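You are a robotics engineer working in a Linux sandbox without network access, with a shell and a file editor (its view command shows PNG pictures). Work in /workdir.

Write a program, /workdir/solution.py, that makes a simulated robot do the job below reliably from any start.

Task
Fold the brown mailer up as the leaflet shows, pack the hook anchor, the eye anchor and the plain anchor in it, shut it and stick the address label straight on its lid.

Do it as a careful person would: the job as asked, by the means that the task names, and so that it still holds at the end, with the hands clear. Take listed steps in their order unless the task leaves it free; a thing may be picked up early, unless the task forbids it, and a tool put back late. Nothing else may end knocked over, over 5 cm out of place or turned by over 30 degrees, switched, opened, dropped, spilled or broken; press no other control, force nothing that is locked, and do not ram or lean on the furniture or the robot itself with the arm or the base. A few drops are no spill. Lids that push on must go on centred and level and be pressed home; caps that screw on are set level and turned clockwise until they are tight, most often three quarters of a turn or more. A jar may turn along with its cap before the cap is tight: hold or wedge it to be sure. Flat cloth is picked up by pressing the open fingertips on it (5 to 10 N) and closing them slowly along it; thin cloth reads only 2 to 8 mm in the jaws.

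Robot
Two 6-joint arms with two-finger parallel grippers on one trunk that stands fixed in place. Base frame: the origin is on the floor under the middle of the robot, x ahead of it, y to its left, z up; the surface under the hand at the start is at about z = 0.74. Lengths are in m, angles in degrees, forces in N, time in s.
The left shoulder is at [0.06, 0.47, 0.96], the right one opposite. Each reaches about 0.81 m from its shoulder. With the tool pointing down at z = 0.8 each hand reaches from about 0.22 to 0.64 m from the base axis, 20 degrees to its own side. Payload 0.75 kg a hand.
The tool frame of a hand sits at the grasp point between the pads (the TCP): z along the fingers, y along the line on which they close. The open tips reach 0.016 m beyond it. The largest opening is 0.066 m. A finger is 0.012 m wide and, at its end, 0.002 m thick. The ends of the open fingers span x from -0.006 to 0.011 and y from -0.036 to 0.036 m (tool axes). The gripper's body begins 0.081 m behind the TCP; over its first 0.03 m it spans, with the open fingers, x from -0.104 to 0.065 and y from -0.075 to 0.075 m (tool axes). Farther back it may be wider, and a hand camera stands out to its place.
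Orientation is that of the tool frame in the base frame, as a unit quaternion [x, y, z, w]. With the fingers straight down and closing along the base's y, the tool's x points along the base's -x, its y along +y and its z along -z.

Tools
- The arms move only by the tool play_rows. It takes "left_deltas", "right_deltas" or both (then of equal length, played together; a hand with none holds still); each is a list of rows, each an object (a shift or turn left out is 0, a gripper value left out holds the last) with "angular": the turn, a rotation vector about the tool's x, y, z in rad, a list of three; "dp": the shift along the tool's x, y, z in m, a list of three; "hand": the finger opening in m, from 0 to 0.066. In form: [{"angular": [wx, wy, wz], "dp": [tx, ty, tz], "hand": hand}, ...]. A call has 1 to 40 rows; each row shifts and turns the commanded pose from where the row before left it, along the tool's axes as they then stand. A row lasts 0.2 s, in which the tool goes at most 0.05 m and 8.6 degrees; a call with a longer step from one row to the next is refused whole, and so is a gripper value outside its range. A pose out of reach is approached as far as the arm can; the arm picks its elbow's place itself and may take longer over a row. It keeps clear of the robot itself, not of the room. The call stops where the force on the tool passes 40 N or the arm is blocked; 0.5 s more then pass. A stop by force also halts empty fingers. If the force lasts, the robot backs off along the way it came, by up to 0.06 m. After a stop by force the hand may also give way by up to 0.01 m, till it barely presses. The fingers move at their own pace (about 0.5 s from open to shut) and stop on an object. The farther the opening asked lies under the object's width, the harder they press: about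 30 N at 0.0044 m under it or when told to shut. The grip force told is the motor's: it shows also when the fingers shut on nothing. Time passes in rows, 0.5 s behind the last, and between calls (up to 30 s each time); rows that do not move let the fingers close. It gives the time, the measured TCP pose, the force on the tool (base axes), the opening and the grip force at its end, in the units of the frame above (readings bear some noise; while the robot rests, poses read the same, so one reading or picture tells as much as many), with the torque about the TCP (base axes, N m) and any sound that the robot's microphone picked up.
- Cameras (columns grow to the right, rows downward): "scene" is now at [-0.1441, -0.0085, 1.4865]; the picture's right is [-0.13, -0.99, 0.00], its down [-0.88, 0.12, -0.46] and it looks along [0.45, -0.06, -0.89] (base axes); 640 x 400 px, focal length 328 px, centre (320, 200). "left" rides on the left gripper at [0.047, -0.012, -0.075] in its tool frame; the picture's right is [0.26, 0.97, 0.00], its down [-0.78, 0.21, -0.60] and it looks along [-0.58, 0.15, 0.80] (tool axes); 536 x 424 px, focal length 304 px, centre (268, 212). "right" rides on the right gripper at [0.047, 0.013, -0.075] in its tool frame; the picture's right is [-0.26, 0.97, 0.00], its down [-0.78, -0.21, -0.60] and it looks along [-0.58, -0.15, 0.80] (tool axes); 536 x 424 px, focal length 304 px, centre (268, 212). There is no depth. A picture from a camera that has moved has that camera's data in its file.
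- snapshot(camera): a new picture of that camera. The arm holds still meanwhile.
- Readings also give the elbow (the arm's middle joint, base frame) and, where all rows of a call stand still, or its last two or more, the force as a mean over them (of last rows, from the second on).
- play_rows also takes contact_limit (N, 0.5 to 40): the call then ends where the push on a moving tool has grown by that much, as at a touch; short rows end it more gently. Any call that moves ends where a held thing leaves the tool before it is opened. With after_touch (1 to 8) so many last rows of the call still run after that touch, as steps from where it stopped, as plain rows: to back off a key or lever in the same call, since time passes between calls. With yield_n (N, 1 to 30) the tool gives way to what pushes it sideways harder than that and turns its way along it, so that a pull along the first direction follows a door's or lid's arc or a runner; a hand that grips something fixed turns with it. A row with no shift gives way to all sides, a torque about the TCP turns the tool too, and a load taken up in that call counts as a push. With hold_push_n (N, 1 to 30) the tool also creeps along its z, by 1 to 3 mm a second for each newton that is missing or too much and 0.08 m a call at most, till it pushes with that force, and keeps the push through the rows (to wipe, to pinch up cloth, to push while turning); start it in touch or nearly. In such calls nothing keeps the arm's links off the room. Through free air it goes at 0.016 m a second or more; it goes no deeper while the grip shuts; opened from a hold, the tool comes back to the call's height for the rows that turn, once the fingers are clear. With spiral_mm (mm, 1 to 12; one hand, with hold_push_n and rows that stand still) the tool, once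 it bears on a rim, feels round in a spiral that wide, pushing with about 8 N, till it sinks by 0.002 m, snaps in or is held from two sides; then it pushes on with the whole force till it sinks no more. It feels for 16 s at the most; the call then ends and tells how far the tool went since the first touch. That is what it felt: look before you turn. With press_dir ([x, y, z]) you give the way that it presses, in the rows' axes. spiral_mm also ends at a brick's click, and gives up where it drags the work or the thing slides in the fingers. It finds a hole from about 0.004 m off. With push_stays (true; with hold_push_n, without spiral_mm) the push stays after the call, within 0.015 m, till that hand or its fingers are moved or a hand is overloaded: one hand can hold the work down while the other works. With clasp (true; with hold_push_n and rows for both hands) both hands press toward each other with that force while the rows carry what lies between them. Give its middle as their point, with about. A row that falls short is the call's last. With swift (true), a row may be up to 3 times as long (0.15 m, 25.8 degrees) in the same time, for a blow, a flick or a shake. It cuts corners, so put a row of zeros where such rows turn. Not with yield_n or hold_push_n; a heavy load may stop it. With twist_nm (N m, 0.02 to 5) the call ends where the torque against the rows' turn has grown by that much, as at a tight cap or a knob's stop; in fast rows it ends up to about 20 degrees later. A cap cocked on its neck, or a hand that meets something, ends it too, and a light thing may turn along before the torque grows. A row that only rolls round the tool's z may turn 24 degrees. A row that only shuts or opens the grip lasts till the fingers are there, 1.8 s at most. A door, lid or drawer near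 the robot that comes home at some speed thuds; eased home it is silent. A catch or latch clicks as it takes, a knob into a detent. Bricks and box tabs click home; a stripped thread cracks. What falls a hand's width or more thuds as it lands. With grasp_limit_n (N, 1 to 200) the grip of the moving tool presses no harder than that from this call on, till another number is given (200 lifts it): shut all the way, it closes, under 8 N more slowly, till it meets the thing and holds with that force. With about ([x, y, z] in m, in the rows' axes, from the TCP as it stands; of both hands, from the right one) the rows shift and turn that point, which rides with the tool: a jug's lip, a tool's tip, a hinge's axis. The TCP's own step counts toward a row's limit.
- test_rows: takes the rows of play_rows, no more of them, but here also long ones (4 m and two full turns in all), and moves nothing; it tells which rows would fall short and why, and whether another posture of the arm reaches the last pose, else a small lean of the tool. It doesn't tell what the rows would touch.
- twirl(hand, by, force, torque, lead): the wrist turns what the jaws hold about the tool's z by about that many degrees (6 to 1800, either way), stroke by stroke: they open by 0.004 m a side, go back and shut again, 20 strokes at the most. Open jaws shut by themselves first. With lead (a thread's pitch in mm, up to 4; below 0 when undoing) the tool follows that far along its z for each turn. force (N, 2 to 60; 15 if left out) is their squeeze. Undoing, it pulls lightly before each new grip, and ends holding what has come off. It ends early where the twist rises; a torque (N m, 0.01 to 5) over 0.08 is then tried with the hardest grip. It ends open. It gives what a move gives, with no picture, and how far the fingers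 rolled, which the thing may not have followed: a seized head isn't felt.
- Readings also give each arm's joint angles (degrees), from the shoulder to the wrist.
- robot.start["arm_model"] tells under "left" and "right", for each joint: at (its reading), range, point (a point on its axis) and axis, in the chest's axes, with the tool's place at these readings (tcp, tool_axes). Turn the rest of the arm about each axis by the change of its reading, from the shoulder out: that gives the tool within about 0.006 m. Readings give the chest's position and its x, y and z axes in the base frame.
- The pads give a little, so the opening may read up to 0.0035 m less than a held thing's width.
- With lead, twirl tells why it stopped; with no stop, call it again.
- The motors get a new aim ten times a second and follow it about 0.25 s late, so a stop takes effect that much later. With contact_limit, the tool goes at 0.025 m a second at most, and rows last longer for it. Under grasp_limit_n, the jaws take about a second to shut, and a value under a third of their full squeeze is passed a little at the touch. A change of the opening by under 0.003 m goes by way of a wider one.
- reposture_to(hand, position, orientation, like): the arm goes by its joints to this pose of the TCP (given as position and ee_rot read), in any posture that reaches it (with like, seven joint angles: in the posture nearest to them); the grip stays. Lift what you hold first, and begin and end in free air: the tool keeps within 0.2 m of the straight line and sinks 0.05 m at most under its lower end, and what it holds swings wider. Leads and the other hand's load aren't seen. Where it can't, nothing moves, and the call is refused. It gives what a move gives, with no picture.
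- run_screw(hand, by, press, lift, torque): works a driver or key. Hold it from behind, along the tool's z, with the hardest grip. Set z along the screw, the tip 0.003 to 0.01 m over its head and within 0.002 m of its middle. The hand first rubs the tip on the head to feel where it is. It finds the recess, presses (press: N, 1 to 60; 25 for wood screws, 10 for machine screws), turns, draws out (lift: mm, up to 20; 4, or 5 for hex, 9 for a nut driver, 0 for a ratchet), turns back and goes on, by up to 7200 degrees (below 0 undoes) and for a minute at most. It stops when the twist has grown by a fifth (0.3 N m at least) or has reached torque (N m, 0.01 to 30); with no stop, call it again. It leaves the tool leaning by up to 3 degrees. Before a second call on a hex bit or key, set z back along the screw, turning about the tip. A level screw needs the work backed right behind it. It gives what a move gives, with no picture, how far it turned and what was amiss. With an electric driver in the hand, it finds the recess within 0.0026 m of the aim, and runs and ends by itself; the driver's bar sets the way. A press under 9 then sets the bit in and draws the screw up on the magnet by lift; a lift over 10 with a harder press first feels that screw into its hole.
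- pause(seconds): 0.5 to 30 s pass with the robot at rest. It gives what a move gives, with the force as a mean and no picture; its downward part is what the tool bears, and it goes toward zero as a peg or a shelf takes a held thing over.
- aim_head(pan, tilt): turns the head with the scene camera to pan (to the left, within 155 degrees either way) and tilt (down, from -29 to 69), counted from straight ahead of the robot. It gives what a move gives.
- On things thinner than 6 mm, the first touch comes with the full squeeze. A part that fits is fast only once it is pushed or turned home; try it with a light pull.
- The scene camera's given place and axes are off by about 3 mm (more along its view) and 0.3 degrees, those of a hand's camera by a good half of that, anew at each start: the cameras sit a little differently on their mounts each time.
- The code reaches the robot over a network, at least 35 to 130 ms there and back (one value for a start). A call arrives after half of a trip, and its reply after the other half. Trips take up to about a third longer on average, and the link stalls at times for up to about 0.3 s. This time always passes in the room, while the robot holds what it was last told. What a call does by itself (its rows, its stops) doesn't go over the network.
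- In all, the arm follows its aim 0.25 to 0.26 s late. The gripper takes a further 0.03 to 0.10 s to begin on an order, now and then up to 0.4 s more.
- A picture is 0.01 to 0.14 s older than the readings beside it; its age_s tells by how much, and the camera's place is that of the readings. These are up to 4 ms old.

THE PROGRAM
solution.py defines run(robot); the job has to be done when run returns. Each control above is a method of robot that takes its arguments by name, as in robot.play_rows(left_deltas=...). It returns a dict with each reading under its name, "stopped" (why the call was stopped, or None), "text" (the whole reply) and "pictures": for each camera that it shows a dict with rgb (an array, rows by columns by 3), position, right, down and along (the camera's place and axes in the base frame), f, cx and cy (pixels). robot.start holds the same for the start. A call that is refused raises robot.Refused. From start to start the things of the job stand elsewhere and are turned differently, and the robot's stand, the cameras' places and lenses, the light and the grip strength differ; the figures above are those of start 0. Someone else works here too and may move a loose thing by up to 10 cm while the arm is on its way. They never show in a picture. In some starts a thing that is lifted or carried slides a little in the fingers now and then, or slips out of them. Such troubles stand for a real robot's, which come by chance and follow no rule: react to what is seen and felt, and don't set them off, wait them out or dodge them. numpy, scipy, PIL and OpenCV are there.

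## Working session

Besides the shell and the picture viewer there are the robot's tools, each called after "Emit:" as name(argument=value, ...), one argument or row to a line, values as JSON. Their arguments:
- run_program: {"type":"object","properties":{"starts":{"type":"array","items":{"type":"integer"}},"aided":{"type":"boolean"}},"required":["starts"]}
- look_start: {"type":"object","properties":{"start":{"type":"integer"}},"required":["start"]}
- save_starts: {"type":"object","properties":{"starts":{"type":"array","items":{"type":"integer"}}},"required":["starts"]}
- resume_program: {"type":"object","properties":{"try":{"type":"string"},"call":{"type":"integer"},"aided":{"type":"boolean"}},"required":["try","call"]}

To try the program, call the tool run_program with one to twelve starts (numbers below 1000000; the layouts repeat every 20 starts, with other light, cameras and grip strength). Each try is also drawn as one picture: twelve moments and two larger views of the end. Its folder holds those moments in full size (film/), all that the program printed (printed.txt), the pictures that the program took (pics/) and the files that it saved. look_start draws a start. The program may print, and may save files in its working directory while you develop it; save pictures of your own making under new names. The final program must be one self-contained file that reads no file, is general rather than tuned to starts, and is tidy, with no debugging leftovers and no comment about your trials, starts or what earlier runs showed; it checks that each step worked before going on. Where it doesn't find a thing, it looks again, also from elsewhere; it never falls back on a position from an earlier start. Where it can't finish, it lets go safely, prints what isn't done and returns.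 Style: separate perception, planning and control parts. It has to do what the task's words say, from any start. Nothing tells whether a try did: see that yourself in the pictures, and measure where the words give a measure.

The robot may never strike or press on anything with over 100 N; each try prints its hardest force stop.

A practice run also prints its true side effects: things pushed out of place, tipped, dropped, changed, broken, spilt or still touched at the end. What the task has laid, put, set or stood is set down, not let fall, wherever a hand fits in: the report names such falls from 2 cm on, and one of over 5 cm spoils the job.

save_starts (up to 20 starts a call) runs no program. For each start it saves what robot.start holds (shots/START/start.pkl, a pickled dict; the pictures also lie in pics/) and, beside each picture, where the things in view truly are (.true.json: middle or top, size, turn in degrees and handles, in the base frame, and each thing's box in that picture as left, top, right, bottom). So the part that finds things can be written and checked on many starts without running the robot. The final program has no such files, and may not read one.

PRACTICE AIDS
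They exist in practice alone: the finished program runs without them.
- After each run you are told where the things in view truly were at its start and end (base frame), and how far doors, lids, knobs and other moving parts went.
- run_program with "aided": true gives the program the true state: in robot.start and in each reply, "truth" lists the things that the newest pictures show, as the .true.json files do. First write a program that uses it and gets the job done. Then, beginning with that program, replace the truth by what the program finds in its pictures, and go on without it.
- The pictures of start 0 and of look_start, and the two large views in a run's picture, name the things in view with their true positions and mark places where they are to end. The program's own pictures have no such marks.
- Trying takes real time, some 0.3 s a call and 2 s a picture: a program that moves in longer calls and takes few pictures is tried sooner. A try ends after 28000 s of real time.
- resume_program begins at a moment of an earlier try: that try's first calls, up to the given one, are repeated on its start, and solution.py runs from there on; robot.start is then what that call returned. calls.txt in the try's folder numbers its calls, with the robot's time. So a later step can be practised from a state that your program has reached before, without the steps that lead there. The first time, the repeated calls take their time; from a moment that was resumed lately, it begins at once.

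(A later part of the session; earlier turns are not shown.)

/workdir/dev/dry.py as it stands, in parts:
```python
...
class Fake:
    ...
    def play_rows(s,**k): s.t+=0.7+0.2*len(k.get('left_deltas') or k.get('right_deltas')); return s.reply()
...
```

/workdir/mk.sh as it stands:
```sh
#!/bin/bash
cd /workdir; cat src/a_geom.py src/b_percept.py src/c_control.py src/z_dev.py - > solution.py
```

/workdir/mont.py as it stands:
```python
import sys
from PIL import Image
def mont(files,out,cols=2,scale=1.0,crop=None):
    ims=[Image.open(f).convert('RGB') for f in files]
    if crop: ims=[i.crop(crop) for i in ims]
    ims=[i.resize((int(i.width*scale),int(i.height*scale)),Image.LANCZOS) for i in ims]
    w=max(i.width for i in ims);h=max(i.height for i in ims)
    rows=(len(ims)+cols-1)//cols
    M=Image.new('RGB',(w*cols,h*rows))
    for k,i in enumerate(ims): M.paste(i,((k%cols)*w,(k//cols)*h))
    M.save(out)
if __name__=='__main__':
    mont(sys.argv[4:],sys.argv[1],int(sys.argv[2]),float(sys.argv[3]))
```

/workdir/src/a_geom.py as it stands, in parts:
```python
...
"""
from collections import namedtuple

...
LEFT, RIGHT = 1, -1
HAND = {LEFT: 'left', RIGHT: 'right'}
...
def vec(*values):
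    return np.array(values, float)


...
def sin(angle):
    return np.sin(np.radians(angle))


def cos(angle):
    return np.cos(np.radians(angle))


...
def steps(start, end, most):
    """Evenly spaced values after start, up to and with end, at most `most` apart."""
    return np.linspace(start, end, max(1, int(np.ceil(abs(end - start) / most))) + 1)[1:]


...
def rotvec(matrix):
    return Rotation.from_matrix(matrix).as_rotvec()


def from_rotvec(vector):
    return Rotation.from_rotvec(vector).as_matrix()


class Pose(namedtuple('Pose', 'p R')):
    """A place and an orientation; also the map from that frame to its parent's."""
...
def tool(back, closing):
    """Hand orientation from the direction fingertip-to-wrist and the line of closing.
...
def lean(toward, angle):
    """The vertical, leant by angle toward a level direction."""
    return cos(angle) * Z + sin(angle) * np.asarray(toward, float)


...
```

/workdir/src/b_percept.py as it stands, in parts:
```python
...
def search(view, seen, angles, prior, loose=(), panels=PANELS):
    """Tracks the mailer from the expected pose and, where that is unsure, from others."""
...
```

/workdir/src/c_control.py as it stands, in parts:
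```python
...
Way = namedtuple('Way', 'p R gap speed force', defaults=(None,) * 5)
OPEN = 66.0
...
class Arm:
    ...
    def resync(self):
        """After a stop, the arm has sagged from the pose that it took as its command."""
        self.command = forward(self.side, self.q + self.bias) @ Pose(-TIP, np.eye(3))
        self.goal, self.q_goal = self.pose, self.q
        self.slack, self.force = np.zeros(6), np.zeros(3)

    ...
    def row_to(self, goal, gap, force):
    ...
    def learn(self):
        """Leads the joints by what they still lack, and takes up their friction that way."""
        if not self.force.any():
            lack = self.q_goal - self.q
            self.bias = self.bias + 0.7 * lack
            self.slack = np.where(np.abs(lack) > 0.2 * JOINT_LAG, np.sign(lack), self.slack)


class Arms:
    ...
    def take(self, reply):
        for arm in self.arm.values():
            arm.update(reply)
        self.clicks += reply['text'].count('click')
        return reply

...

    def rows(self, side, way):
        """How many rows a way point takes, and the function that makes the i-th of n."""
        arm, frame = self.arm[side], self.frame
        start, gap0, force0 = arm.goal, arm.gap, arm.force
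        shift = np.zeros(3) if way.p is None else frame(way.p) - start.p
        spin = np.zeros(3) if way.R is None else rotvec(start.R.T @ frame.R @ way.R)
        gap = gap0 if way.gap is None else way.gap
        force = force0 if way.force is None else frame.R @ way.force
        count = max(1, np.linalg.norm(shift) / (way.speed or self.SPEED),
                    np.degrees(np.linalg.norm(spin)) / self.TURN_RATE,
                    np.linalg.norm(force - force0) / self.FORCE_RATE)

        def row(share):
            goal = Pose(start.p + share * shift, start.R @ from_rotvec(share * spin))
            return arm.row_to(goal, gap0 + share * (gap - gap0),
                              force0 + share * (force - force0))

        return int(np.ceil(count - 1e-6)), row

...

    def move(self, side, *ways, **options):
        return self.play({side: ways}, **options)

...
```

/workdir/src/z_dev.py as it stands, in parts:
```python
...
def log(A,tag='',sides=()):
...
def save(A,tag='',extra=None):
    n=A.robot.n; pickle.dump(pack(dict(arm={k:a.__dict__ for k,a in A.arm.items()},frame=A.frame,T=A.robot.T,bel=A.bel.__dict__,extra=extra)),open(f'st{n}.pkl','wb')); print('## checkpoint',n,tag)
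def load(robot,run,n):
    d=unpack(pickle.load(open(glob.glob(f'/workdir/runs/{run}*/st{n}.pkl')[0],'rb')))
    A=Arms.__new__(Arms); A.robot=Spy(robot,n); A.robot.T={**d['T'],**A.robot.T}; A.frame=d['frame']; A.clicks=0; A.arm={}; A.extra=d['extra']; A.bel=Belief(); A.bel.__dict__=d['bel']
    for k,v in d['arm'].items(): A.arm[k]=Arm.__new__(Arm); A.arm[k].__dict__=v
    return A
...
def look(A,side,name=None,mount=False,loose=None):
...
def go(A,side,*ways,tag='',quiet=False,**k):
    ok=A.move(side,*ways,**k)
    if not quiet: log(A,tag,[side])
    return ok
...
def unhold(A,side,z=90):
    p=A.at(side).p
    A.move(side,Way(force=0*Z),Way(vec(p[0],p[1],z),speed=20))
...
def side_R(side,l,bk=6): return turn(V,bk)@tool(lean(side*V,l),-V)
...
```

```bash
cd /workdir; cat runs/037_start18/printed.txt | cut -c1-230 | head -40; ls runs/037_start18 runs/037_start18/pics
```

```text
119 over r(-7,-76,51) e(3,0,1) F(-5,-7,5) w56.6 | F=87 B=84 lfe~-13 rfe=90 lbe=-8 rbe=90 Ro=90 Rt=61 Ri=32 box(2,2,1 y-1 t0)
120 ((60, 30), 15, 44) r(-8,-80,26) e(0,1,2) F(-5,-7,4) w44.1 | F=87 B=84 lfe~-13 rfe=89 lbe=-8 rbe=89 Ro=88 Rt=91 Ri=42 box(2,2,1 y-1 t0)
[]
  !! 121 stopped in row 2 (right hand): the held thing left the tool; the commanded pose is now the measured one []
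121 ((76, 20), 8, 26) r(-8,-86,20) e(0,0,0) F(4,8,1) w29.2 | F=87 B=85 lfe~-13 rfe=90 lbe=-8 rbe=90 Ro=90 Rt=94 Ri=59 box(2,2,1 y-1 t0)
122 again r(-11,-90,17) e(-3,-1,-1) F(2,2,3) w26.4 | F=87 B=85 lfe~-13 rfe=89 lbe=-8 rbe=89 Ro=89 Rt=96 Ri=65 box(2,2,1 y-1 t0)
[]
  !! 123 stopped in row 2 (right hand): the held thing left the tool; the commanded pose is now the measured one []
123 ((89, 16), 3, 12) r(-9,-93,19) e(0,0,0) F(4,4,-1) w15.7 | F=87 B=85 lfe~-13 rfe=90 lbe=-8 rbe=90 Ro=90 Rt=70 Ri=108 box(4,4,1 y-1 t0)
  !! 124 stopped in row 1 (right hand): the held thing left the tool; the commanded pose is now the measured one []
124 again r(-10,-94,19) e(0,0,0) F(-5,-7,2) w12.5 | F=87 B=85 lfe~-13 rfe=90 lbe=-8 rbe=90 Ro=90 Rt=70 Ri=108 box(4,4,1 y-1 t0)
['stopped in row 1 (right hand): the held thing left the tool; the commanded pose is now the measured one']
125 shut r(-10,-94,18) e(0,-0,-0) F(2,5,9) w8.3 | F=87 B=85 lfe~-13 rfe=90 lbe=-8 rbe=90 Ro=90 Rt=71 Ri=109 box(4,3,2 y-1 t0)
[] ['stopped', 'text', 'clock', 'chest position', 'chest axes', 'head pan, tilt', 'truth', 'pictures']
127 carry r(-5,-207,18) e(1,-1,-0) F(6,5,0) w8.3 | F=87 B=85 lfe~-13 rfe=90 lbe=-8 rbe=90 Ro=90 Rt=73 Ri=107 box(10,-109,6 y-1 t3)
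127 moved r(-9,-94,18) e(1,-1,-0) F(6,6,0) w8.3 | F=87 B=85 lfe~-13 rfe=90 lbe=-8 rbe=90 Ro=90 Rt=73 Ri=107 box(5,4,6 y0 t3)
128 up r(-7,-94,90) e(1,1,0) F(0,0,-5) w30.1 | F=87 B=85 lfe~-13 rfe=90 lbe~-8 rbe=90 Ro=90 Rt=74 Ri=105 box(5,3,1 y0 t0)
130 look r 0.53 110 tipshift [-3.4  0.2 -0. ] box-true [-1.1 -3.2  0.3] -0.5
131 top r(-6,-98,61) e(2,-3,-1) F(1,1,8) w0.0 | F=87 B=85 lfe=-13 rfe~90 lbe=-8 rbe=90 Ro=90 Rt=79 Ri=100 box(1,3,3 y0 t1)
132 off r(-6,-95,90) e(2,0,0) F(-0,-1,-5) w0.0 | F=87 B=85 lfe=-13 rfe~90 lbe~-8 rbe=90 Ro=90 Rt=80 Ri=99 box(1,3,1 y0 t0)
134 hold r(-7,-32,3) e(1,-2,-2) F(-2,0,13) w0.0 | F=87 B=85 lfe=-13 rfe~90 lbe=-8 rbe=90 Ro=90 Rt=80 Ri=99 box(1,3,1 y0 t0)
## checkpoint 134 right done
136 look l 0.65 101 tipshift [-2.4 -1.1  0.3] box-true [-0.1 -2.6  0.3] -1.0
137 over l(1,181,19) e(7,-7,9) F(-7,7,2) w66.3 | F=87 B=85 lfe=-13 rfe~90 lbe=-8 rbe=90 Ro=90 Rt=80 Ri=99 box(0,3,1 y1 t0)
139 nip tips [ -6.4 155.1   4.7] [ -7.4 203.2  39.7] w 59.5 F [-10.  20.  23.]
139  | F=87 B=85 lfe=-13 rfe~90 lbe=-8 rbe=90 Ro=90 Lt=7 Rt=80 Li=36 Ri=99 box(0,2,1 y-0 t0)
140 free l(-5,187,81) e(1,2,-2) F(7,-13,-3) w66.0 | F=87 B=85 lfe=-13 rfe~90 lbe~-8 rbe=90 Ro=90 Rt=80 Li=15 Ri=99 box(0,2,1 y-0 t0)
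143 look l 0.60 108 tipshift [-13.9   5.8  -0.6] box-true [-1.2 -1.5  0.3] -0.6
145 ear l(23,61,6) e(-8,2,-10) F(-3,5,6) w0.0 | F=87 B=83 lfe~-13 rfe=90 lbe=6 rbe=90 Ro=90 Rt=80 Li~4 Ri=99 lw~-2 box(0,1,1 y1 t0)
147 free l(16,160,45) e(-6,2,-11) F(6,-5,-7) w0.0 | F=87 B~83 lfe~-13 rfe=90 lbe=6 rbe=90 Ro=90 Rt=80 Li=12 Ri=99 lw~-2 box(0,1,1 y1 t0)
150 look l 0.66 53 tipshift [ 1.2  1.8 -0.1] box-true [-0.6 -2.8  0.5] -0.3
152 ear l(-26,63,13) e(4,4,-3) F(-7,9,3) w0.3 | F=87 B=83 lfe=146 rfe~90 lbe=6 rbe=90 Ro=90 Rt=80 Li=12 Ri=99 lw~-2 box(0,3,0 y0 t0)
154 free l(-20,160,51) e(1,3,-5) F(7,-5,-6) w0.3 | F=86 B=83 lfe=88 rfe~90 lbe=6 rbe=90 Ro=90 Rt=80 Li=12 Ri=99 lw~-2 box(0,3,0 y0 t0)
## checkpoint 154 ears
157 look l 0.63 91 tipshift [-1.3 -1.5 -0.1] box-true [-0.3 -1.5  0.5] -0.5
158 low l(-5,201,21) e(3,0,-1) F(-7,3,5) w65.6 | F=86 B=83 lfe~88 rfe=90 lbe=6 rbe=90 Ro=90 Rt=80 Li=12 Ri=99 lw~-2 box(0,2,0 y1 t0)
159 in l(-8,176,43) e(-0,1,-3) F(-0,1,-8) w65.6 | F=86 B=83 lfe=88 rfe=90 lbe~6 rbe=90 Lo=3 Ro=90 Lt=6 Rt=80 Li=23 Ri=99 lw~-2 box(0,2,0 y1 t0)
160 45 l(-9,148,90) e(-1,1,-3) F(-1,1,-7) w65.6 | F=86 B=83 lfe=88 rfe=90 lbe~6 rbe=90 Lo~3 Ro=90 Rt=80 Li=14 Ri=99 lw=-2 box(0,2,0 y1 t0)
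161 75 l(-10,101,120) e(-2,1,-2) F(-9,9,1) w65.6 | F=86 B=83 lfe=88 rfe=90 lbe=6 rbe=90 Lo~3 Ro=90 Rt=80 Li~14 Ri=99 lw=-2 box(0,2,0 y1 t0)
162 90 l(-10,74,123) e(-2,2,-2) F(-7,8,0) w65.6 | F=86 B=83 lfe=88 rfe=90 lbe=6 rbe=90 Lo~3 Ro=90 Rt=80 Li~14 Ri=99 lw=-2 box(0,2,0 y1 t0)
runs/037_start18:
calls.txt
film
film.png
pics
printed.txt
rolled.pkl
rolled.png
scooped.pkl
scooped.png
solution.py
st134.pkl
st154.pkl
st165.pkl
st172.pkl
v130.pkl
v130.png
v136.pkl
v136.png
v143.pkl
v143.png
v150.pkl
v150.png
v157.pkl
v157.png

runs/037_start18/pics:
152_scene.json
152_scene.png
166_right.json
166_right.png
173_left.json
173_left.png
182_left.json
182_left.png
190_left.json
190_left.png
198_left.json
198_left.png
207_scene.json
207_scene.png
214_scene.json
214_scene.png
```

View /workdir/runs/037_start18/film.png

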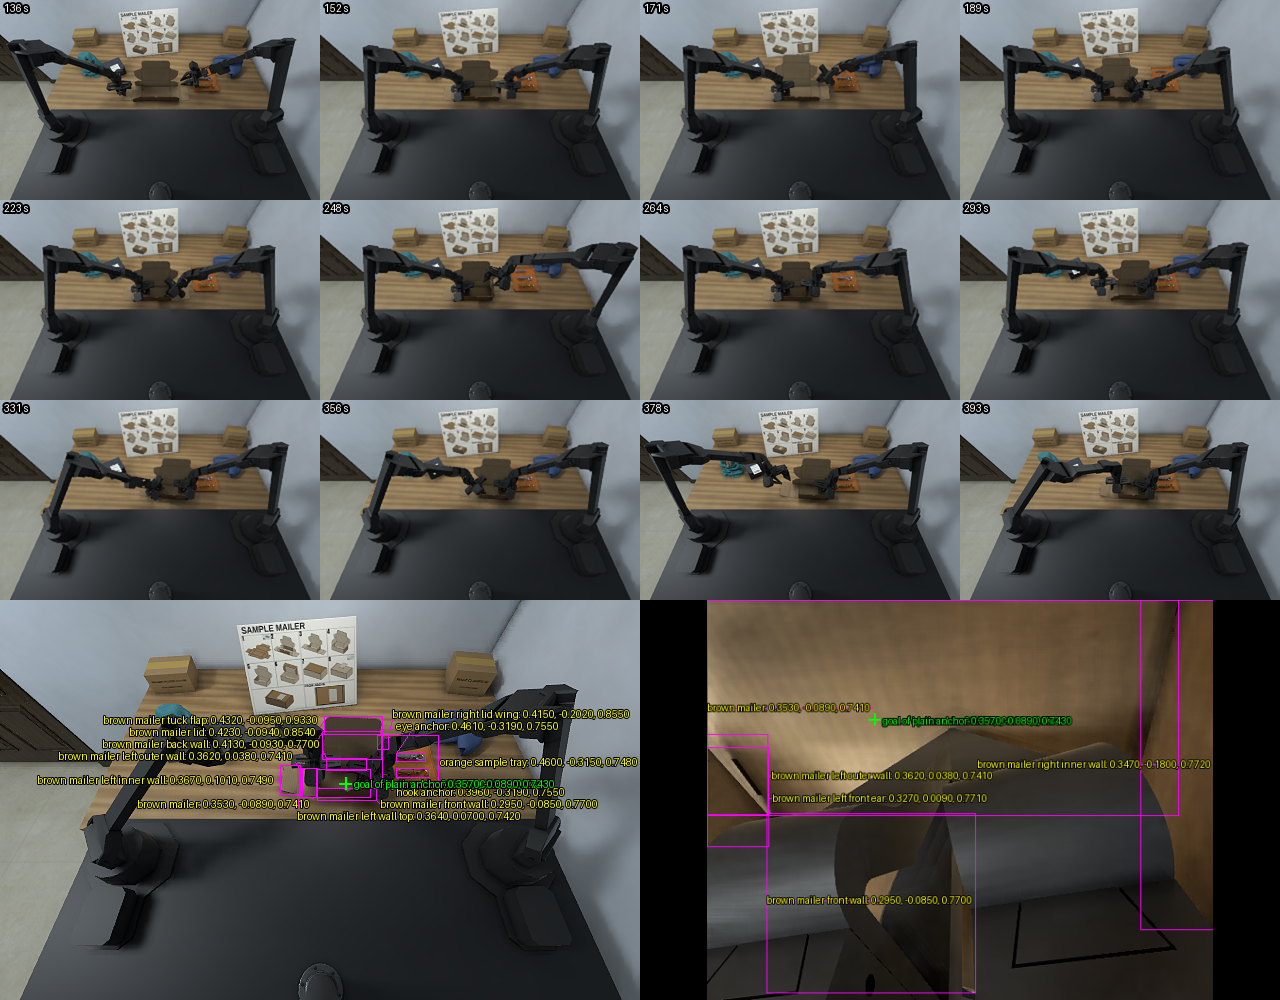

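```bash
cd /workdir; python3 - <<'E'
s=open('src/c_control.py').read()
a=s.index('    def rows(self, side, way):'); b=s.index('    def move(self, side')
new='''    def spelled_out(self, side, ways, count):
        """`count` way points with nothing left out, in the base frame."""
        arm, frame = self.arm[side], self.frame
        path = [Way(*arm.goal, arm.gap, None, arm.force)]
        for way in (list(ways) + [Way()] * count)[:count]:
            last = path[-1]
            path.append(Way(last.p if way.p is None else frame(way.p),
                            last.R if way.R is None else frame.R @ way.R,
                            last.gap if way.gap is None else way.gap, way.speed or self.SPEED,
                            last.force if way.force is None else frame.R @ way.force))
        return path[1:]

    def rows(self, legs):
        """The rows that bring each hand to its next way point, all in the same time."""
        starts, count = {}, 1
        for side, way in legs.items():
            arm = self.arm[side]
            spin = rotvec(arm.goal.R.T @ way.R)
            starts[side] = arm.goal, spin, arm.gap, arm.force
            count = max(count, np.linalg.norm(way.p - arm.goal.p) / way.speed,
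                        np.degrees(np.linalg.norm(spin)) / self.TURN_RATE,
                        np.linalg.norm(way.force - arm.force) / self.FORCE_RATE)
        rows = []
        for share in steps(0, 1, 1 / (count - 1e-6)):
            rows.append({})
            for side, (pose, spin, gap, force) in starts.items():
                way = legs[side]
                goal = Pose(pose.p + share * (way.p - pose.p), pose.R @ from_rotvec(share * spin))
                rows[-1][side] = self.arm[side].row_to(goal, gap + share * (way.gap - gap),
                                                       force + share * (way.force - force))
        return rows

    def send(self, legs, **options):
        """Plays the legs. Gives None, or why they were stopped and in which leg."""
        rows = [(index, row) for index, leg in enumerate(legs) for row in self.rows(leg)]
        for first in range(0, len(rows), self.MOST_ROWS):
            batch = rows[first:first + self.MOST_ROWS]
            deltas = {HAND[side] + '_deltas': [row[side] for _, row in batch] for side in legs[0]}
            reply = self.take(self.robot.play_rows(**deltas, **options))
            if reply['stopped']:
                number = re.search(r'row (\\d+)', reply['stopped'])
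                index, row = batch[min(int(number[1]) if number else 1, len(batch)) - 1]
                for side, arm in self.arm.items():
                    arm.resync()
                    arm.gap = 1000 * row[side]['hand'] if side in row else arm.gap
                return reply['stopped'], index
        return None

    def play(self, paths, learn=False, carrying=False, **options):
        """Plays way points for one or both hands together. Tells whether all were played.

        Card that slides out from between the fingers stops a call; that is played on."""
        count = max(map(len, paths.values()))
        pressing = [side for side, arm in self.arm.items() if arm.force.any()]
        full = {side: self.spelled_out(side, paths.get(side, ()), count)
                for side in {*paths, *pressing}}
        sides, first = list(paths), 0
        for _ in range(8):
            stop = self.send([{side: full[side][i] for side in sides} for i in range(first, count)],
                             **options)
            if stop is None:
                for side in paths if learn else ():
                    self.arm[side].learn()
                return True
            if carrying or 'left the tool' not in stop[0]:
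                break
            sides, first = list(full), first + stop[1]
        return False

'''
open('src/c_control.py','w').write(s[:a]+new+s[b:])
g=open('src/a_geom.py').read()
g=g.replace('from collections import namedtuple','import re\nfrom collections import namedtuple')
open('src/a_geom.py','w').write(g)
E
cat >> src/z_dev.py <<'E'
def roll_side(A,side,u=-8):
    def W(I,l,g,speed=6):
        R=side_R(side,l); return Way(vec(u,side*I[0],I[1])-side*R[:,1]*g/2,R,g,speed)
    A.move(side,W((215,100),25,52,20),W((205,60),25,52,20),learn=True)
    go(A,side,*[W((101+120*cos(a),120*sin(a)-18),25,52,10) for a in (42,55,65,78,90)],*[W(*x) for x in (((83,98),25,52),((68,88),25,52),((58,76),25,54),((50,62),25,57))],tag='over')
    go(A,side,*[W(*x) for x in (((51,45),21,54),((60,30),15,44),((76,20),8,26),((89,16),3,12))],tag='in'); log(A,'',[-side])
    go(A,side,Way(gap=0),Way(),Way(),Way(force=-8*Z),Way(),tag='shut')
E
./mk.sh <<'E'
def run(robot):
    A=load(robot,'035',117)
    side=RIGHT
    log(A,'',[LEFT])
    roll_side(A,side); save(A,'pinched')
    go(A,side,Way(force=0*Z),Way(gap=30),Way(),Way(vec(-8,-95,80),speed=15),tag='up')
    for u in (-8,20,-28):
        go(A,side,Way(vec(u,-92.5,72),side_R(side,8),0),Way(),learn=True,tag='over')
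        go(A,side,Way(vec(u,-92.5,62),speed=4),Way(force=-10*Z),Way(),tag='top')
        go(A,side,Way(force=-20*Z),Way(),tag='top')
        go(A,side,Way(force=0*Z),Way(vec(u,-92.5,75)),tag='off')
    unhold(A,LEFT,130); log(A,'',[LEFT])
    A.move(side,Way(vec(-8,-75,110),tool(lean(-V,20),-V),OPEN),learn=True); look(A,side)
    print(A.robot.last['text'])
E
python3 dev/dry.py | tail -5
```

```text
joint 6 run:1021 send:676 rows:670 [ 20. -92.  72.] [  49.   36.   82. -169.  -60.   43.]
joint 6 run:1022 send:676 rows:670 [ 20. -92.  69.] [  49.   36.   82. -169.  -60.   43.]
joint 6 run:1023 send:676 rows:670 [ 20. -92.  62.] [  49.   37.   83. -169.  -59.   43.]
joint 6 run:1024 send:676 rows:670 [ 20. -92.  75.] [  49.   36.   82. -169.  -61.   44.]
time 38
```

Emit:
resume_program(
  try="035_start18",
  call=117,
  aided=true,
)

```text
start 18: the program ran to its end; ended at 288 s after 20 calls; force stops 0; side effects: none; picture: runs/038_start18/film.png
truly, at the start (base frame, m): brown mailer middle [0.323, -0.007, 0.741], turned -89.0 degrees; hook anchor middle [0.396, -0.319, 0.755], turned -90.0 degrees; brown mailer inside top [0.327, -0.006, 0.743], turned -89.0 degrees; eye anchor middle [0.461, -0.319, 0.755], turned -90.0 degrees; plain anchor middle [0.527, -0.3, 0.756], turned -90.0 degrees; address label middle [0.493, 0.302, 0.815], turned -59.0 degrees; brown mailer left outer wall middle [0.321, 0.121, 0.741], turned to -0.0 degrees (shut 90.0, open 0.0); brown mailer left wall top middle [0.321, 0.153, 0.741], turned to 0.0 degrees (shut 90.0, open 0.0); brown mailer left back ear middle [0.406, 0.114, 0.741], turned to 0.0 degrees (shut 90.0, open 0.0); brown mailer left inner wall middle [0.321, 0.185, 0.741], turned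 to 0.0 degrees (shut 90.0, open 0.0); brown mailer left front ear middle [0.237, 0.112, 0.741], turned to -0.0 degrees (shut 90.0, open 0.0); brown mailer back wall middle [0.408, -0.006, 0.741], turned to -0.0 degrees (shut 90.0, open 0.0); brown mailer front wall middle [0.237, -0.007, 0.741], turned to 0.0 degrees (shut 90.0, open 0.0); brown mailer left lid wing middle [0.492, 0.104, 0.741], turned to 0.0 degrees (shut 90.0, open 0.0); brown mailer lid middle [0.492, -0.005, 0.741], turned to -0.0 degrees (shut 90.0, open 0.0); brown mailer right inner wall middle [0.325, -0.198, 0.741], turned to 0.0 degrees (shut 90.0, open 0.0)
truly, at the end (base frame, m): brown mailer middle [0.342, 0.027, 0.741], turned -90.0 degrees; hook anchor middle [0.396, -0.319, 0.755], turned -90.0 degrees; brown mailer inside top [0.346, 0.027, 0.743], turned -90.0 degrees; eye anchor middle [0.461, -0.319, 0.755], turned -90.0 degrees; plain anchor middle [0.527, -0.3, 0.756], turned -90.0 degrees; address label middle [0.493, 0.302, 0.815], turned -59.0 degrees; brown mailer right inner wall middle [0.341, -0.085, 0.811], turned to 39.1 degrees (shut 90.0, open 0.0); brown mailer right wall top middle [0.341, -0.108, 0.79], turned to 50.5 degrees (shut 90.0, open 0.0); brown mailer right lid wing middle [0.418, -0.082, 0.854], turned to 0.5 degrees (shut 90.0, open 0.0); brown mailer right front ear middle [0.308, -0.068, 0.771], turned to 89.2 degrees (shut 90.0, open 0.0); brown mailer lid middle [0.419, 0.027, 0.853], turned to -0.0 degrees (shut 90.0, open 0.0); brown mailer right outer wall middle [0.341, -0.09, 0.764], turned to 50.3 degrees (shut 90.0, open 0.0); brown mailer tuck flap middle [0.433, 0.027, 0.932], turned to -0.0 degrees (shut 90.0, open 0.0); brown mailer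 front wall middle [0.284, 0.027, 0.77], turned to 86.7 degrees (shut 90.0, open 0.0); brown mailer back wall middle [0.403, 0.027, 0.77], turned to 79.6 degrees (shut 90.0, open 0.0); brown mailer left front ear middle [0.279, 0.146, 0.769], turned to -13.1 degrees (shut 90.0, open 0.0)
truly, parts that move: brown mailer left outer wall turns from 90 (shut) to 0 (open) degrees: -0 at the start, -0 to -0 on the way, 0 at the end; brown mailer left wall top turns from 90 (shut) to 0 (open) degrees: 0 at the start, -0.1 to 0 on the way, -0.1 at the end; brown mailer left back ear turns from 90 (shut) to 0 (open) degrees: 0 at the start, 0 to 0 on the way, 0 at the end; brown mailer left inner wall turns from 90 (shut) to 0 (open) degrees: 0 at the start, 0 to 0 on the way, 0 at the end; brown mailer left front ear turns from 90 (shut) to 0 (open) degrees: -0 at the start, -13.1 to -0 on the way, -13.1 at the end; brown mailer back wall turns from 90 (shut) to 0 (open) degrees: -0 at the start, -0 to 85.1 on the way, 79.6 at the end; brown mailer front wall turns from 90 (shut) to 0 (open) degrees: 0 at the start, 0 to 86.8 on the way, 86.7 at the end; brown mailer left lid wing turns from 90 (shut) to 0 (open) degrees: 0 at the start, -0.6 to 0 on the way, -0.6 at the end
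117  l(-5,44,4) e(2,2,-1) F(0,-1,19) w0.2 | F=87 B=84 lfe=-13 rfe=89 lbe~-8 rbe=89 Ro=41 Ri=15 box(2,2,1 y-1 t0)
119 over r(-7,-75,50) e(2,1,0) F(-5,-7,5) w56.7 | F=87 B=84 lfe=-13 rfe=90 lbe~-8 rbe=90 Ro=90 Rt=61 Ri=32 box(2,2,1 y-1 t0)
120 in r(-5,-90,21) e(3,5,6) F(-5,-8,8) w20.4 | F=87 B=85 lfe=-13 rfe=89 lbe~-8 rbe=89 Ro=89 Rt=92 Ri=70 box(2,2,1 y-1 t0)
120  l(-4,44,4) e(2,2,-1) F(0,-1,19) w0.2 | F=87 B=85 lfe=-13 rfe=89 lbe~-8 rbe=89 Ro=89 Rt=92 Ri=70 box(2,2,1 y-1 t0)
121 shut r(-5,-90,21) e(3,5,6) F(0,2,13) w19.8 | F=87 B=85 lfe=-13 rfe=89 lbe~-8 rbe=89 Ro=89 Rt=91 Ri=73 box(2,2,1 y-1 t0)
## checkpoint 121 pinched
122 up r(-9,-95,76) e(-1,-0,-4) F(-1,0,-6) w29.9 | F=87 B=84 lfe=-13 rfe=89 lbe~-8 rbe=88 Ro=62 Rt=57 Ri=42 box(2,2,1 y-1 t0)
123 over r(-9,-95,69) e(-1,-3,-3) F(7,8,-2) w0.0 | F=87 B=84 lfe=-13 rfe=89 lbe~-8 rbe=88 Ro=49 Rt=63 Ri=47 box(2,2,1 y-1 t0)
124 top r(-10,-94,63) e(-2,-1,1) F(-6,-5,11) w0.0 | F=87 B=85 lfe=-13 rfe=89 lbe~-8 rbe=86 Ro=49 Rt=68 Ri=51 box(2,2,1 y-1 t0)
125 top r(-10,-94,62) e(-2,-2,-0) F(-6,-5,20) w0.0 | F=87 B=85 lfe=-13 rfe=89 lbe~-8 rbe=86 Ro=49 Rt=66 Ri=53 box(2,2,1 y-1 t0)
126 off r(-10,-91,74) e(-2,2,-1) F(0,-1,-5) w0.0 | F=87 B=84 lfe=-13 rfe=89 lbe~-8 rbe=89 Ro=53 Rt=60 Ri=45 box(2,2,1 y-1 t0)
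127 over r(21,-93,71) e(1,-1,-1) F(-9,-8,2) w0.0 | F=87 B=80 lfe=-13 rfe=89 lbe~-8 rbe=89 Ro=52 Rt=61 Ri=46 box(2,2,1 y-1 t0)
128 top r(20,-92,65) e(-0,1,3) F(-5,-4,12) w0.0 | F=87 B=78 lfe=-13 rfe=89 lbe~-8 rbe=88 Ro=51 Rt=66 Ri=49 box(2,2,1 y-1 t0)
129 top r(20,-93,64) e(-0,-0,2) F(-4,-0,21) w0.0 | F=87 B=79 lfe=-13 rfe=89 lbe~-8 rbe=86 Ro=51 Rt=62 Ri=54 box(2,2,1 y-1 t0)
130 off r(19,-91,74) e(-1,2,-1) F(1,-0,-5) w0.0 | F=87 B=79 lfe=-13 rfe=89 lbe~-8 rbe=89 Ro=53 Rt=60 Ri=45 box(2,2,1 y-1 t0)
131 over r(-31,-91,72) e(-3,2,0) F(7,10,-3) w0.0 | F=87 B=79 lfe=-13 rfe=89 lbe~-8 rbe=89 Ro=52 Rt=61 Ri=46 box(2,2,1 y-1 t0)
132 top r(-29,-92,65) e(-1,0,3) F(-6,-5,11) w0.0 | F=87 B=79 lfe=-13 rfe=89 lbe~-8 rbe=90 Ro=51 Rt=66 Ri=49 box(2,2,1 y-1 t0)
133 top r(-28,-93,64) e(-0,-1,2) F(-7,-5,20) w0.0 | F=87 B=80 lfe=-13 rfe=89 lbe~-8 rbe=89 Ro=50 Rt=65 Ri=51 box(2,2,1 y-1 t0)
134 off r(-28,-90,74) e(0,3,-1) F(-0,0,-4) w0.0 | F=87 B=80 lfe=-13 rfe=89 lbe~-8 rbe=89 Ro=53 Rt=60 Ri=45 box(2,2,1 y-1 t0)
135  l(-4,44,124) e(1,1,-6) F(-0,0,-6) w0.2 | F=87 B~80 lfe=-13 rfe=89 lbe~-8 rbe=89 Ro=53 Rt=59 Ri=45 box(2,2,1 y-1 t0)
137 look r 0.54 124 tipshift [-1.8 -1.5 -0.4] box-true [-2.1 -2.7  0.4] 0.2
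taken
```

```bash
cd /workdir; head -22 runs/038_start18/printed.txt | cut -c1-200
```

```text
117  l(-5,44,4) e(2,2,-1) F(0,-1,19) w0.2 | F=87 B=84 lfe=-13 rfe=89 lbe~-8 rbe=89 Ro=41 Ri=15 box(2,2,1 y-1 t0)
119 over r(-7,-75,50) e(2,1,0) F(-5,-7,5) w56.7 | F=87 B=84 lfe=-13 rfe=90 lbe~-8 rbe=90 Ro=90 Rt=61 Ri=32 box(2,2,1 y-1 t0)
120 in r(-5,-90,21) e(3,5,6) F(-5,-8,8) w20.4 | F=87 B=85 lfe=-13 rfe=89 lbe~-8 rbe=89 Ro=89 Rt=92 Ri=70 box(2,2,1 y-1 t0)
120  l(-4,44,4) e(2,2,-1) F(0,-1,19) w0.2 | F=87 B=85 lfe=-13 rfe=89 lbe~-8 rbe=89 Ro=89 Rt=92 Ri=70 box(2,2,1 y-1 t0)
121 shut r(-5,-90,21) e(3,5,6) F(0,2,13) w19.8 | F=87 B=85 lfe=-13 rfe=89 lbe~-8 rbe=89 Ro=89 Rt=91 Ri=73 box(2,2,1 y-1 t0)
## checkpoint 121 pinched
122 up r(-9,-95,76) e(-1,-0,-4) F(-1,0,-6) w29.9 | F=87 B=84 lfe=-13 rfe=89 lbe~-8 rbe=88 Ro=62 Rt=57 Ri=42 box(2,2,1 y-1 t0)
123 over r(-9,-95,69) e(-1,-3,-3) F(7,8,-2) w0.0 | F=87 B=84 lfe=-13 rfe=89 lbe~-8 rbe=88 Ro=49 Rt=63 Ri=47 box(2,2,1 y-1 t0)
124 top r(-10,-94,63) e(-2,-1,1) F(-6,-5,11) w0.0 | F=87 B=85 lfe=-13 rfe=89 lbe~-8 rbe=86 Ro=49 Rt=68 Ri=51 box(2,2,1 y-1 t0)
125 top r(-10,-94,62) e(-2,-2,-0) F(-6,-5,20) w0.0 | F=87 B=85 lfe=-13 rfe=89 lbe~-8 rbe=86 Ro=49 Rt=66 Ri=53 box(2,2,1 y-1 t0)
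126 off r(-10,-91,74) e(-2,2,-1) F(0,-1,-5) w0.0 | F=87 B=84 lfe=-13 rfe=89 lbe~-8 rbe=89 Ro=53 Rt=60 Ri=45 box(2,2,1 y-1 t0)
127 over r(21,-93,71) e(1,-1,-1) F(-9,-8,2) w0.0 | F=87 B=80 lfe=-13 rfe=89 lbe~-8 rbe=89 Ro=52 Rt=61 Ri=46 box(2,2,1 y-1 t0)
128 top r(20,-92,65) e(-0,1,3) F(-5,-4,12) w0.0 | F=87 B=78 lfe=-13 rfe=89 lbe~-8 rbe=88 Ro=51 Rt=66 Ri=49 box(2,2,1 y-1 t0)
129 top r(20,-93,64) e(-0,-0,2) F(-4,-0,21) w0.0 | F=87 B=79 lfe=-13 rfe=89 lbe~-8 rbe=86 Ro=51 Rt=62 Ri=54 box(2,2,1 y-1 t0)
130 off r(19,-91,74) e(-1,2,-1) F(1,-0,-5) w0.0 | F=87 B=79 lfe=-13 rfe=89 lbe~-8 rbe=89 Ro=53 Rt=60 Ri=45 box(2,2,1 y-1 t0)
131 over r(-31,-91,72) e(-3,2,0) F(7,10,-3) w0.0 | F=87 B=79 lfe=-13 rfe=89 lbe~-8 rbe=89 Ro=52 Rt=61 Ri=46 box(2,2,1 y-1 t0)
132 top r(-29,-92,65) e(-1,0,3) F(-6,-5,11) w0.0 | F=87 B=79 lfe=-13 rfe=89 lbe~-8 rbe=90 Ro=51 Rt=66 Ri=49 box(2,2,1 y-1 t0)
133 top r(-28,-93,64) e(-0,-1,2) F(-7,-5,20) w0.0 | F=87 B=80 lfe=-13 rfe=89 lbe~-8 rbe=89 Ro=50 Rt=65 Ri=51 box(2,2,1 y-1 t0)
134 off r(-28,-90,74) e(0,3,-1) F(-0,0,-4) w0.0 | F=87 B=80 lfe=-13 rfe=89 lbe~-8 rbe=89 Ro=53 Rt=60 Ri=45 box(2,2,1 y-1 t0)
135  l(-4,44,124) e(1,1,-6) F(-0,0,-6) w0.2 | F=87 B~80 lfe=-13 rfe=89 lbe~-8 rbe=89 Ro=53 Rt=59 Ri=45 box(2,2,1 y-1 t0)
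137 look r 0.54 124 tipshift [-1.8 -1.5 -0.4] box-true [-2.1 -2.7  0.4] 0.2
taken
```

```bash
cd /workdir; ls runs/035_start18/*.png runs/029_start18/*.png | tr '\n' ' '; python3 mont.py v/a.png 3 1 runs/037_start18/v130.png runs/037_start18/v136.png runs/037_start18/v143.png runs/037_start18/v150.png runs/037_start18/v157.png runs/038_start18/v137.png
```

```text
runs/029_start18/end.png runs/029_start18/film.png runs/029_start18/pinch.png runs/029_start18/r150.png runs/029_start18/s150.png runs/029_start18/v21.png runs/029_start18/v30.png runs/035_start18/film.png runs/035_start18/rolled.png runs/035_start18/rolled_r.png runs/035_start18/scooped.png runs/035_start18/v100.png runs/035_start18/v109.png runs/035_start18/v84.png runs/035_start18/v91.png 
```

View /workdir/v/a.png

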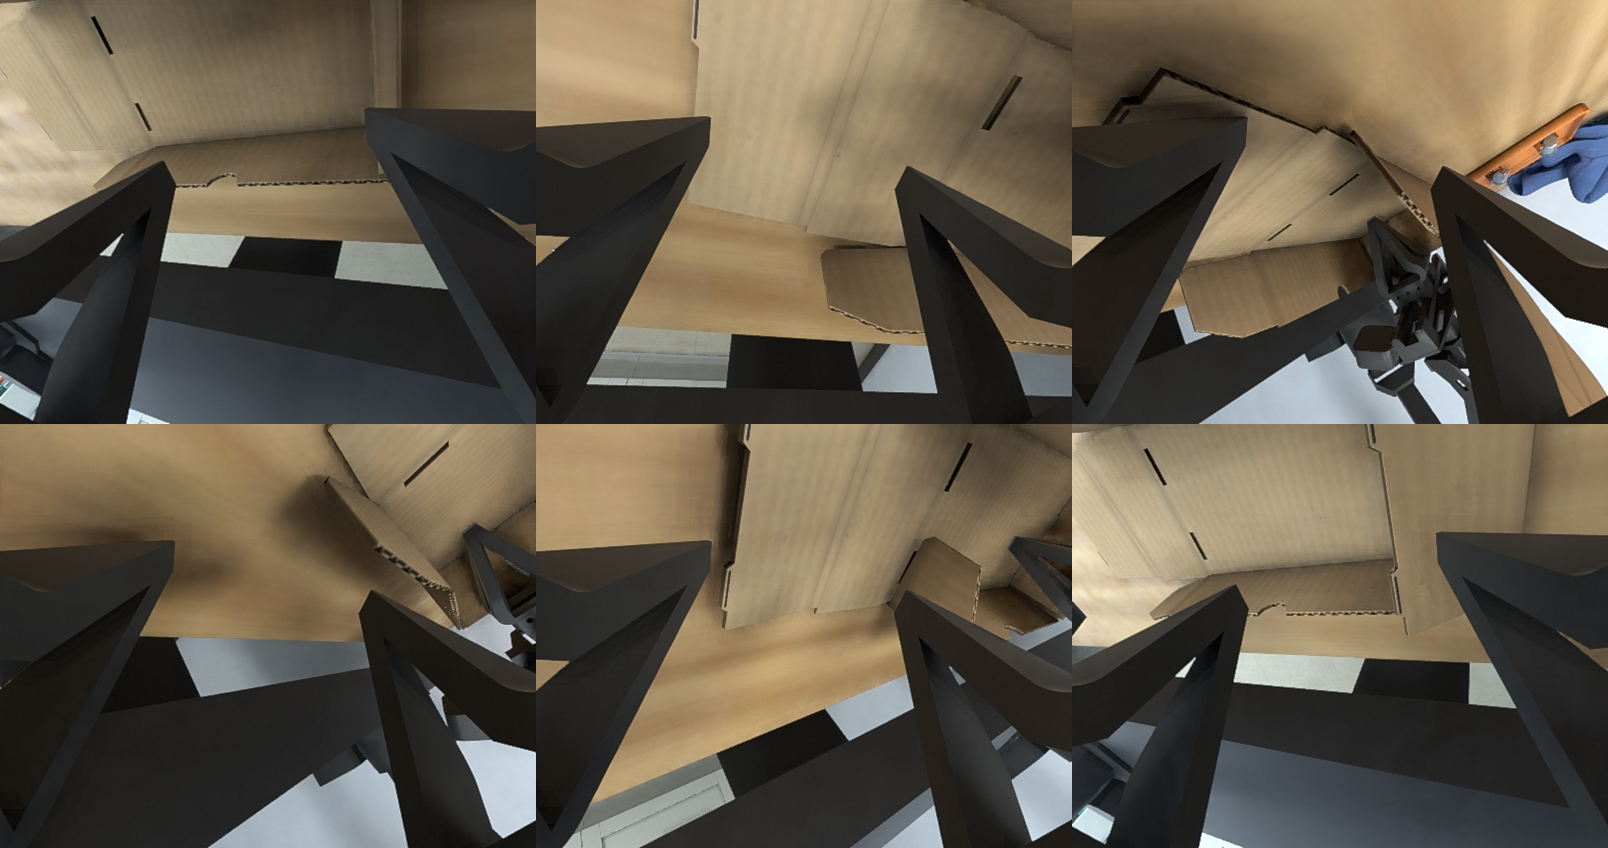

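```bash
cd /workdir; cat >> src/z_dev.py <<'E'
def roll_side(A,side,u=-8):
    def W(I,l,g,speed=6):
        R=side_R(side,l); return Way(vec(u,side*I[0],I[1])-side*R[:,1]*g/2,R,g,speed)
    A.move(side,W((215,100),25,52,20),W((205,60),25,52,20),learn=True)
    go(A,side,*[W((101+120*cos(a),120*sin(a)-18),25,52,10) for a in (42,55,65,78,90)],*[W(*x) for x in (((83,98),25,52),((68,88),25,52),((58,76),25,54),((50,62),25,57))],tag='over')
    go(A,side,*[W(*x) for x in (((51,45),21,54),((55,28),16,50),((62,19),12,43))],tag='low')
    go(A,side,*[W(*x) for x in (((76,22),7,28),((90,30),3,12))],tag='in'); log(A,'',[-side])
    go(A,side,Way(gap=6),Way(),Way(),tag='shut')
    go(A,side,Way(force=-15*Z),Way(),tag='down')
E
./mk.sh <<'E'
def run(robot):
    A=load(robot,'035',117)
    side=RIGHT
    roll_side(A,side); save(A,'pinched')
    go(A,side,Way(force=0*Z),Way(gap=30),Way(),Way(vec(-8,-95,80),speed=15),tag='up')
    for u in (-8,20,-28):
        go(A,side,Way(vec(u,-91.5,72),side_R(side,12),0),Way(),learn=True,tag='over')
        go(A,side,Way(vec(u,-91.5,62),speed=4),Way(force=-10*Z),Way(),tag='top')
        go(A,side,Way(force=-20*Z),Way(),tag='top')
        go(A,side,Way(force=0*Z),Way(vec(u,-91.5,75)),tag='off')
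    save(A)
E
python3 dev/dry.py | tail -1
```

```text
time 36
```

Emit:
resume_program(
  try="035_start18",
  call=117,
  aided=true,
)

```text
start 18: the program ran to its end; ended at 288 s after 20 calls; force stops 0; side effects: parcel is still touched; picture: runs/039_start18/film.png
truly, at the start (base frame, m): brown mailer middle [0.323, -0.007, 0.741], turned -89.0 degrees; hook anchor middle [0.396, -0.319, 0.755], turned -90.0 degrees; brown mailer inside top [0.327, -0.006, 0.743], turned -89.0 degrees; eye anchor middle [0.461, -0.319, 0.755], turned -90.0 degrees; plain anchor middle [0.527, -0.3, 0.756], turned -90.0 degrees; address label middle [0.493, 0.302, 0.815], turned -59.0 degrees; brown mailer left outer wall middle [0.321, 0.121, 0.741], turned to -0.0 degrees (shut 90.0, open 0.0); brown mailer left wall top middle [0.321, 0.153, 0.741], turned to 0.0 degrees (shut 90.0, open 0.0); brown mailer left back ear middle [0.406, 0.114, 0.741], turned to 0.0 degrees (shut 90.0, open 0.0); brown mailer left inner wall middle [0.321, 0.185, 0.741], turned to 0.0 degrees (shut 90.0, open 0.0); brown mailer left front ear middle [0.237, 0.112, 0.741], turned to -0.0 degrees (shut 90.0, open 0.0); brown mailer back wall middle [0.408, -0.006, 0.741], turned to -0.0 degrees (shut 90.0, open 0.0); brown mailer front wall middle [0.237, -0.007, 0.741], turned to 0.0 degrees (shut 90.0, open 0.0); brown mailer left lid wing middle [0.492, 0.104, 0.741], turned to 0.0 degrees (shut 90.0, open 0.0); brown mailer lid middle [0.492, -0.005, 0.741], turned to -0.0 degrees (shut 90.0, open 0.0); brown mailer right inner wall middle [0.325, -0.198, 0.741], turned to 0.0 degrees (shut 90.0, open 0.0)
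truly, at the end (base frame, m): brown mailer middle [0.339, 0.026, 0.741], turned -91.0 degrees; hook anchor middle [0.396, -0.319, 0.755], turned -90.0 degrees; brown mailer inside top [0.343, 0.026, 0.743], turned -91.0 degrees; eye anchor middle [0.461, -0.319, 0.755], turned -90.0 degrees; plain anchor middle [0.527, -0.3, 0.756], turned -90.0 degrees; address label middle [0.493, 0.302, 0.815], turned -59.0 degrees; brown mailer right inner wall middle [0.338, -0.08, 0.801], turned to 64.2 degrees (shut 90.0, open 0.0); brown mailer right front ear middle [0.305, -0.069, 0.771], turned to 89.4 degrees (shut 90.0, open 0.0); brown mailer right wall top middle [0.338, -0.108, 0.79], turned to 49.7 degrees (shut 90.0, open 0.0); brown mailer front wall middle [0.281, 0.026, 0.77], turned to 86.8 degrees (shut 90.0, open 0.0); brown mailer right outer wall middle [0.338, -0.091, 0.764], turned to 51.4 degrees (shut 90.0, open 0.0); brown mailer left outer wall middle [0.34, 0.153, 0.742], turned to 0.4 degrees (shut 90.0, open 0.0); brown mailer left front ear middle [0.277, 0.146, 0.769], turned to -13.1 degrees (shut 90.0, open 0.0); brown mailer back wall middle [0.398, 0.025, 0.771], turned to 85.0 degrees (shut 90.0, open 0.0); brown mailer right lid wing middle [0.402, -0.083, 0.855], turned to 4.5 degrees (shut 90.0, open 0.0); brown mailer left wall top middle [0.341, 0.186, 0.742], turned to -0.1 degrees (shut 90.0, open 0.0)
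truly, parts that move: brown mailer left outer wall turns from 90 (shut) to 0 (open) degrees: -0 at the start, -0 to 0.5 on the way, 0.4 at the end; brown mailer left wall top turns from 90 (shut) to 0 (open) degrees: 0 at the start, -0.1 to 0 on the way, -0.1 at the end; brown mailer left back ear turns from 90 (shut) to 0 (open) degrees: 0 at the start, 0 to 0 on the way, 0 at the end; brown mailer left inner wall turns from 90 (shut) to 0 (open) degrees: 0 at the start, 0 to 0 on the way, 0 at the end; brown mailer left front ear turns from 90 (shut) to 0 (open) degrees: -0 at the start, -13.1 to -0 on the way, -13.1 at the end; brown mailer back wall turns from 90 (shut) to 0 (open) degrees: -0 at the start, -0 to 91.2 on the way, 85 at the end; brown mailer front wall turns from 90 (shut) to 0 (open) degrees: 0 at the start, 0 to 86.9 on the way, 86.8 at the end; brown mailer left lid wing turns from 90 (shut) to 0 (open) degrees: 0 at the start, -0.6 to 0 on the way, -0.6 at the end
0 Rt=62 Ri=32 box(2,2,1 y-1 t0)
120 low r(-8,-81,16) e(1,2,2) F(-4,-6,3) w43.1 | F=87 B=85 lfe=-13 rfe=90 lbe~-8 rbe=90 Ro=90 Rt=94 Ri=48 box(2,2,1 y-1 t0)
  !! 121 stopped in row 4 (right hand): the held thing left the tool; the commanded pose is now the measured one []
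122 in r(-9,-95,28) e(-1,1,-2) F(1,4,-6) w11.8 | F=87 B=85 lfe=-13 rfe=90 lbe~-8 rbe=90 Ro=90 Rt=70 Ri=108 box(1,2,1 y-1 t0)
122  l(-5,44,4) e(1,3,-1) F(7,-9,9) w0.2 | F=87 B=85 lfe=-13 rfe=90 lbe~-8 rbe=90 Ro=90 Rt=70 Ri=108 box(1,2,1 y-1 t0)
123 shut r(-9,-96,29) e(-1,0,-1) F(-3,0,-2) w8.7 | F=87 B=85 lfe=-13 rfe=90 lbe~-8 rbe=90 Ro=90 Rt=70 Ri=110 box(1,2,2 y-1 t0)
124 down r(-9,-95,28) e(-1,1,-2) F(3,7,13) w8.6 | F=87 B=85 lfe=-13 rfe=90 lbe~-8 rbe=90 Ro=90 Rt=71 Ri=110 box(1,2,1 y-1 t0)
## checkpoint 124 pinched
125 up r(-10,-96,77) e(-2,-1,-3) F(1,-0,-4) w29.4 | F=87 B=85 lfe=-13 rfe=90 lbe~-8 rbe=90 Ro=90 Rt=70 Ri=109 box(1,2,1 y-1 t0)
126 over r(-9,-94,68) e(-1,-3,-4) F(7,8,-4) w0.0 | F=87 B=85 lfe=-13 rfe=90 lbe~-8 rbe=90 Ro=90 Rt=70 Ri=109 box(1,2,1 y-1 t0)
127 top r(-9,-92,62) e(-1,-0,0) F(-5,-2,5) w0.0 | F=87 B=85 lfe=-13 rfe=90 lbe~-8 rbe=90 Ro=90 Rt=70 Ri=109 box(1,2,1 y-1 t0)
128 top r(-8,-92,62) e(-0,-0,-0) F(3,10,15) w0.0 | F=87 B=85 lfe=-13 rfe=90 lbe~-8 rbe=90 Ro=90 Rt=70 Ri=108 box(1,2,1 y-1 t0)
129 off r(-11,-90,75) e(-3,1,-0) F(-0,1,-5) w0.0 | F=87 B=85 lfe=-13 rfe=90 lbe~-8 rbe=90 Ro=90 Rt=70 Ri=109 box(1,2,1 y-1 t0)
130 over r(23,-93,74) e(3,-2,2) F(-7,-7,1) w0.0 | F=87 B=85 lfe=-13 rfe=90 lbe~-8 rbe=90 Ro=90 Rt=70 Ri=109 box(1,2,1 y-1 t0)
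131 top r(18,-91,61) e(-2,1,-1) F(-4,-2,7) w0.0 | F=87 B=86 Lid=2 lfe=-13 rfe=90 lbe~-8 rbe=90 Ro=90 Rt=70 Ri=109 rw=2 box(1,2,1 y-1 t0)
132 top r(20,-91,60) e(-0,1,-2) F(1,7,15) w0.0 | F=87 B=86 Lid=3 lfe=-13 rfe=90 lbe~-8 rbe=90 Ro=90 Rt=70 Ri=108 rw=3 box(1,2,1 y-1 t0)
133 off r(15,-89,72) e(-5,2,-3) F(-0,0,-4) w0.0 | F=87 B=86 lfe=-13 rfe=90 lbe~-8 rbe=90 Ro=90 Rt=70 Ri=108 box(1,2,1 y-1 t0)
134 over r(-24,-92,72) e(4,-1,0) F(10,8,-2) w0.0 | F=87 B=91 lfe=-13 rfe=89 lbe~-8 rbe=89 Ro=56 Rt=50 Ri=65 rw=12 box(0,3,1 y-1 t0)
135 top r(-22,-97,62) e(6,-6,-0) F(2,-0,8) w0.0 | F=87 B=91 lfe=-13 rfe=89 lbe~-8 rbe=89 Ro=54 Rt=52 Ri=66 rw=15 box(0,3,1 y-1 t0)
136 top r(-22,-99,60) e(6,-8,-2) F(4,2,16) w0.0 | F=87 B=91 lfe=-13 rfe=84 lbe~-8 rbe=89 Ro=52 Rt=53 Ri=67 rw=18 box(0,3,1 y-1 t0)
137 off r(-29,-93,75) e(-1,-1,-0) F(1,-1,-6) w0.0 | F=87 B=86 lfe=-13 rfe=89 lbe~-8 rbe=89 Ro=51 Rt=50 Ri=64 rw=4 box(0,3,1 y-2 t0)
## checkpoint 137
```

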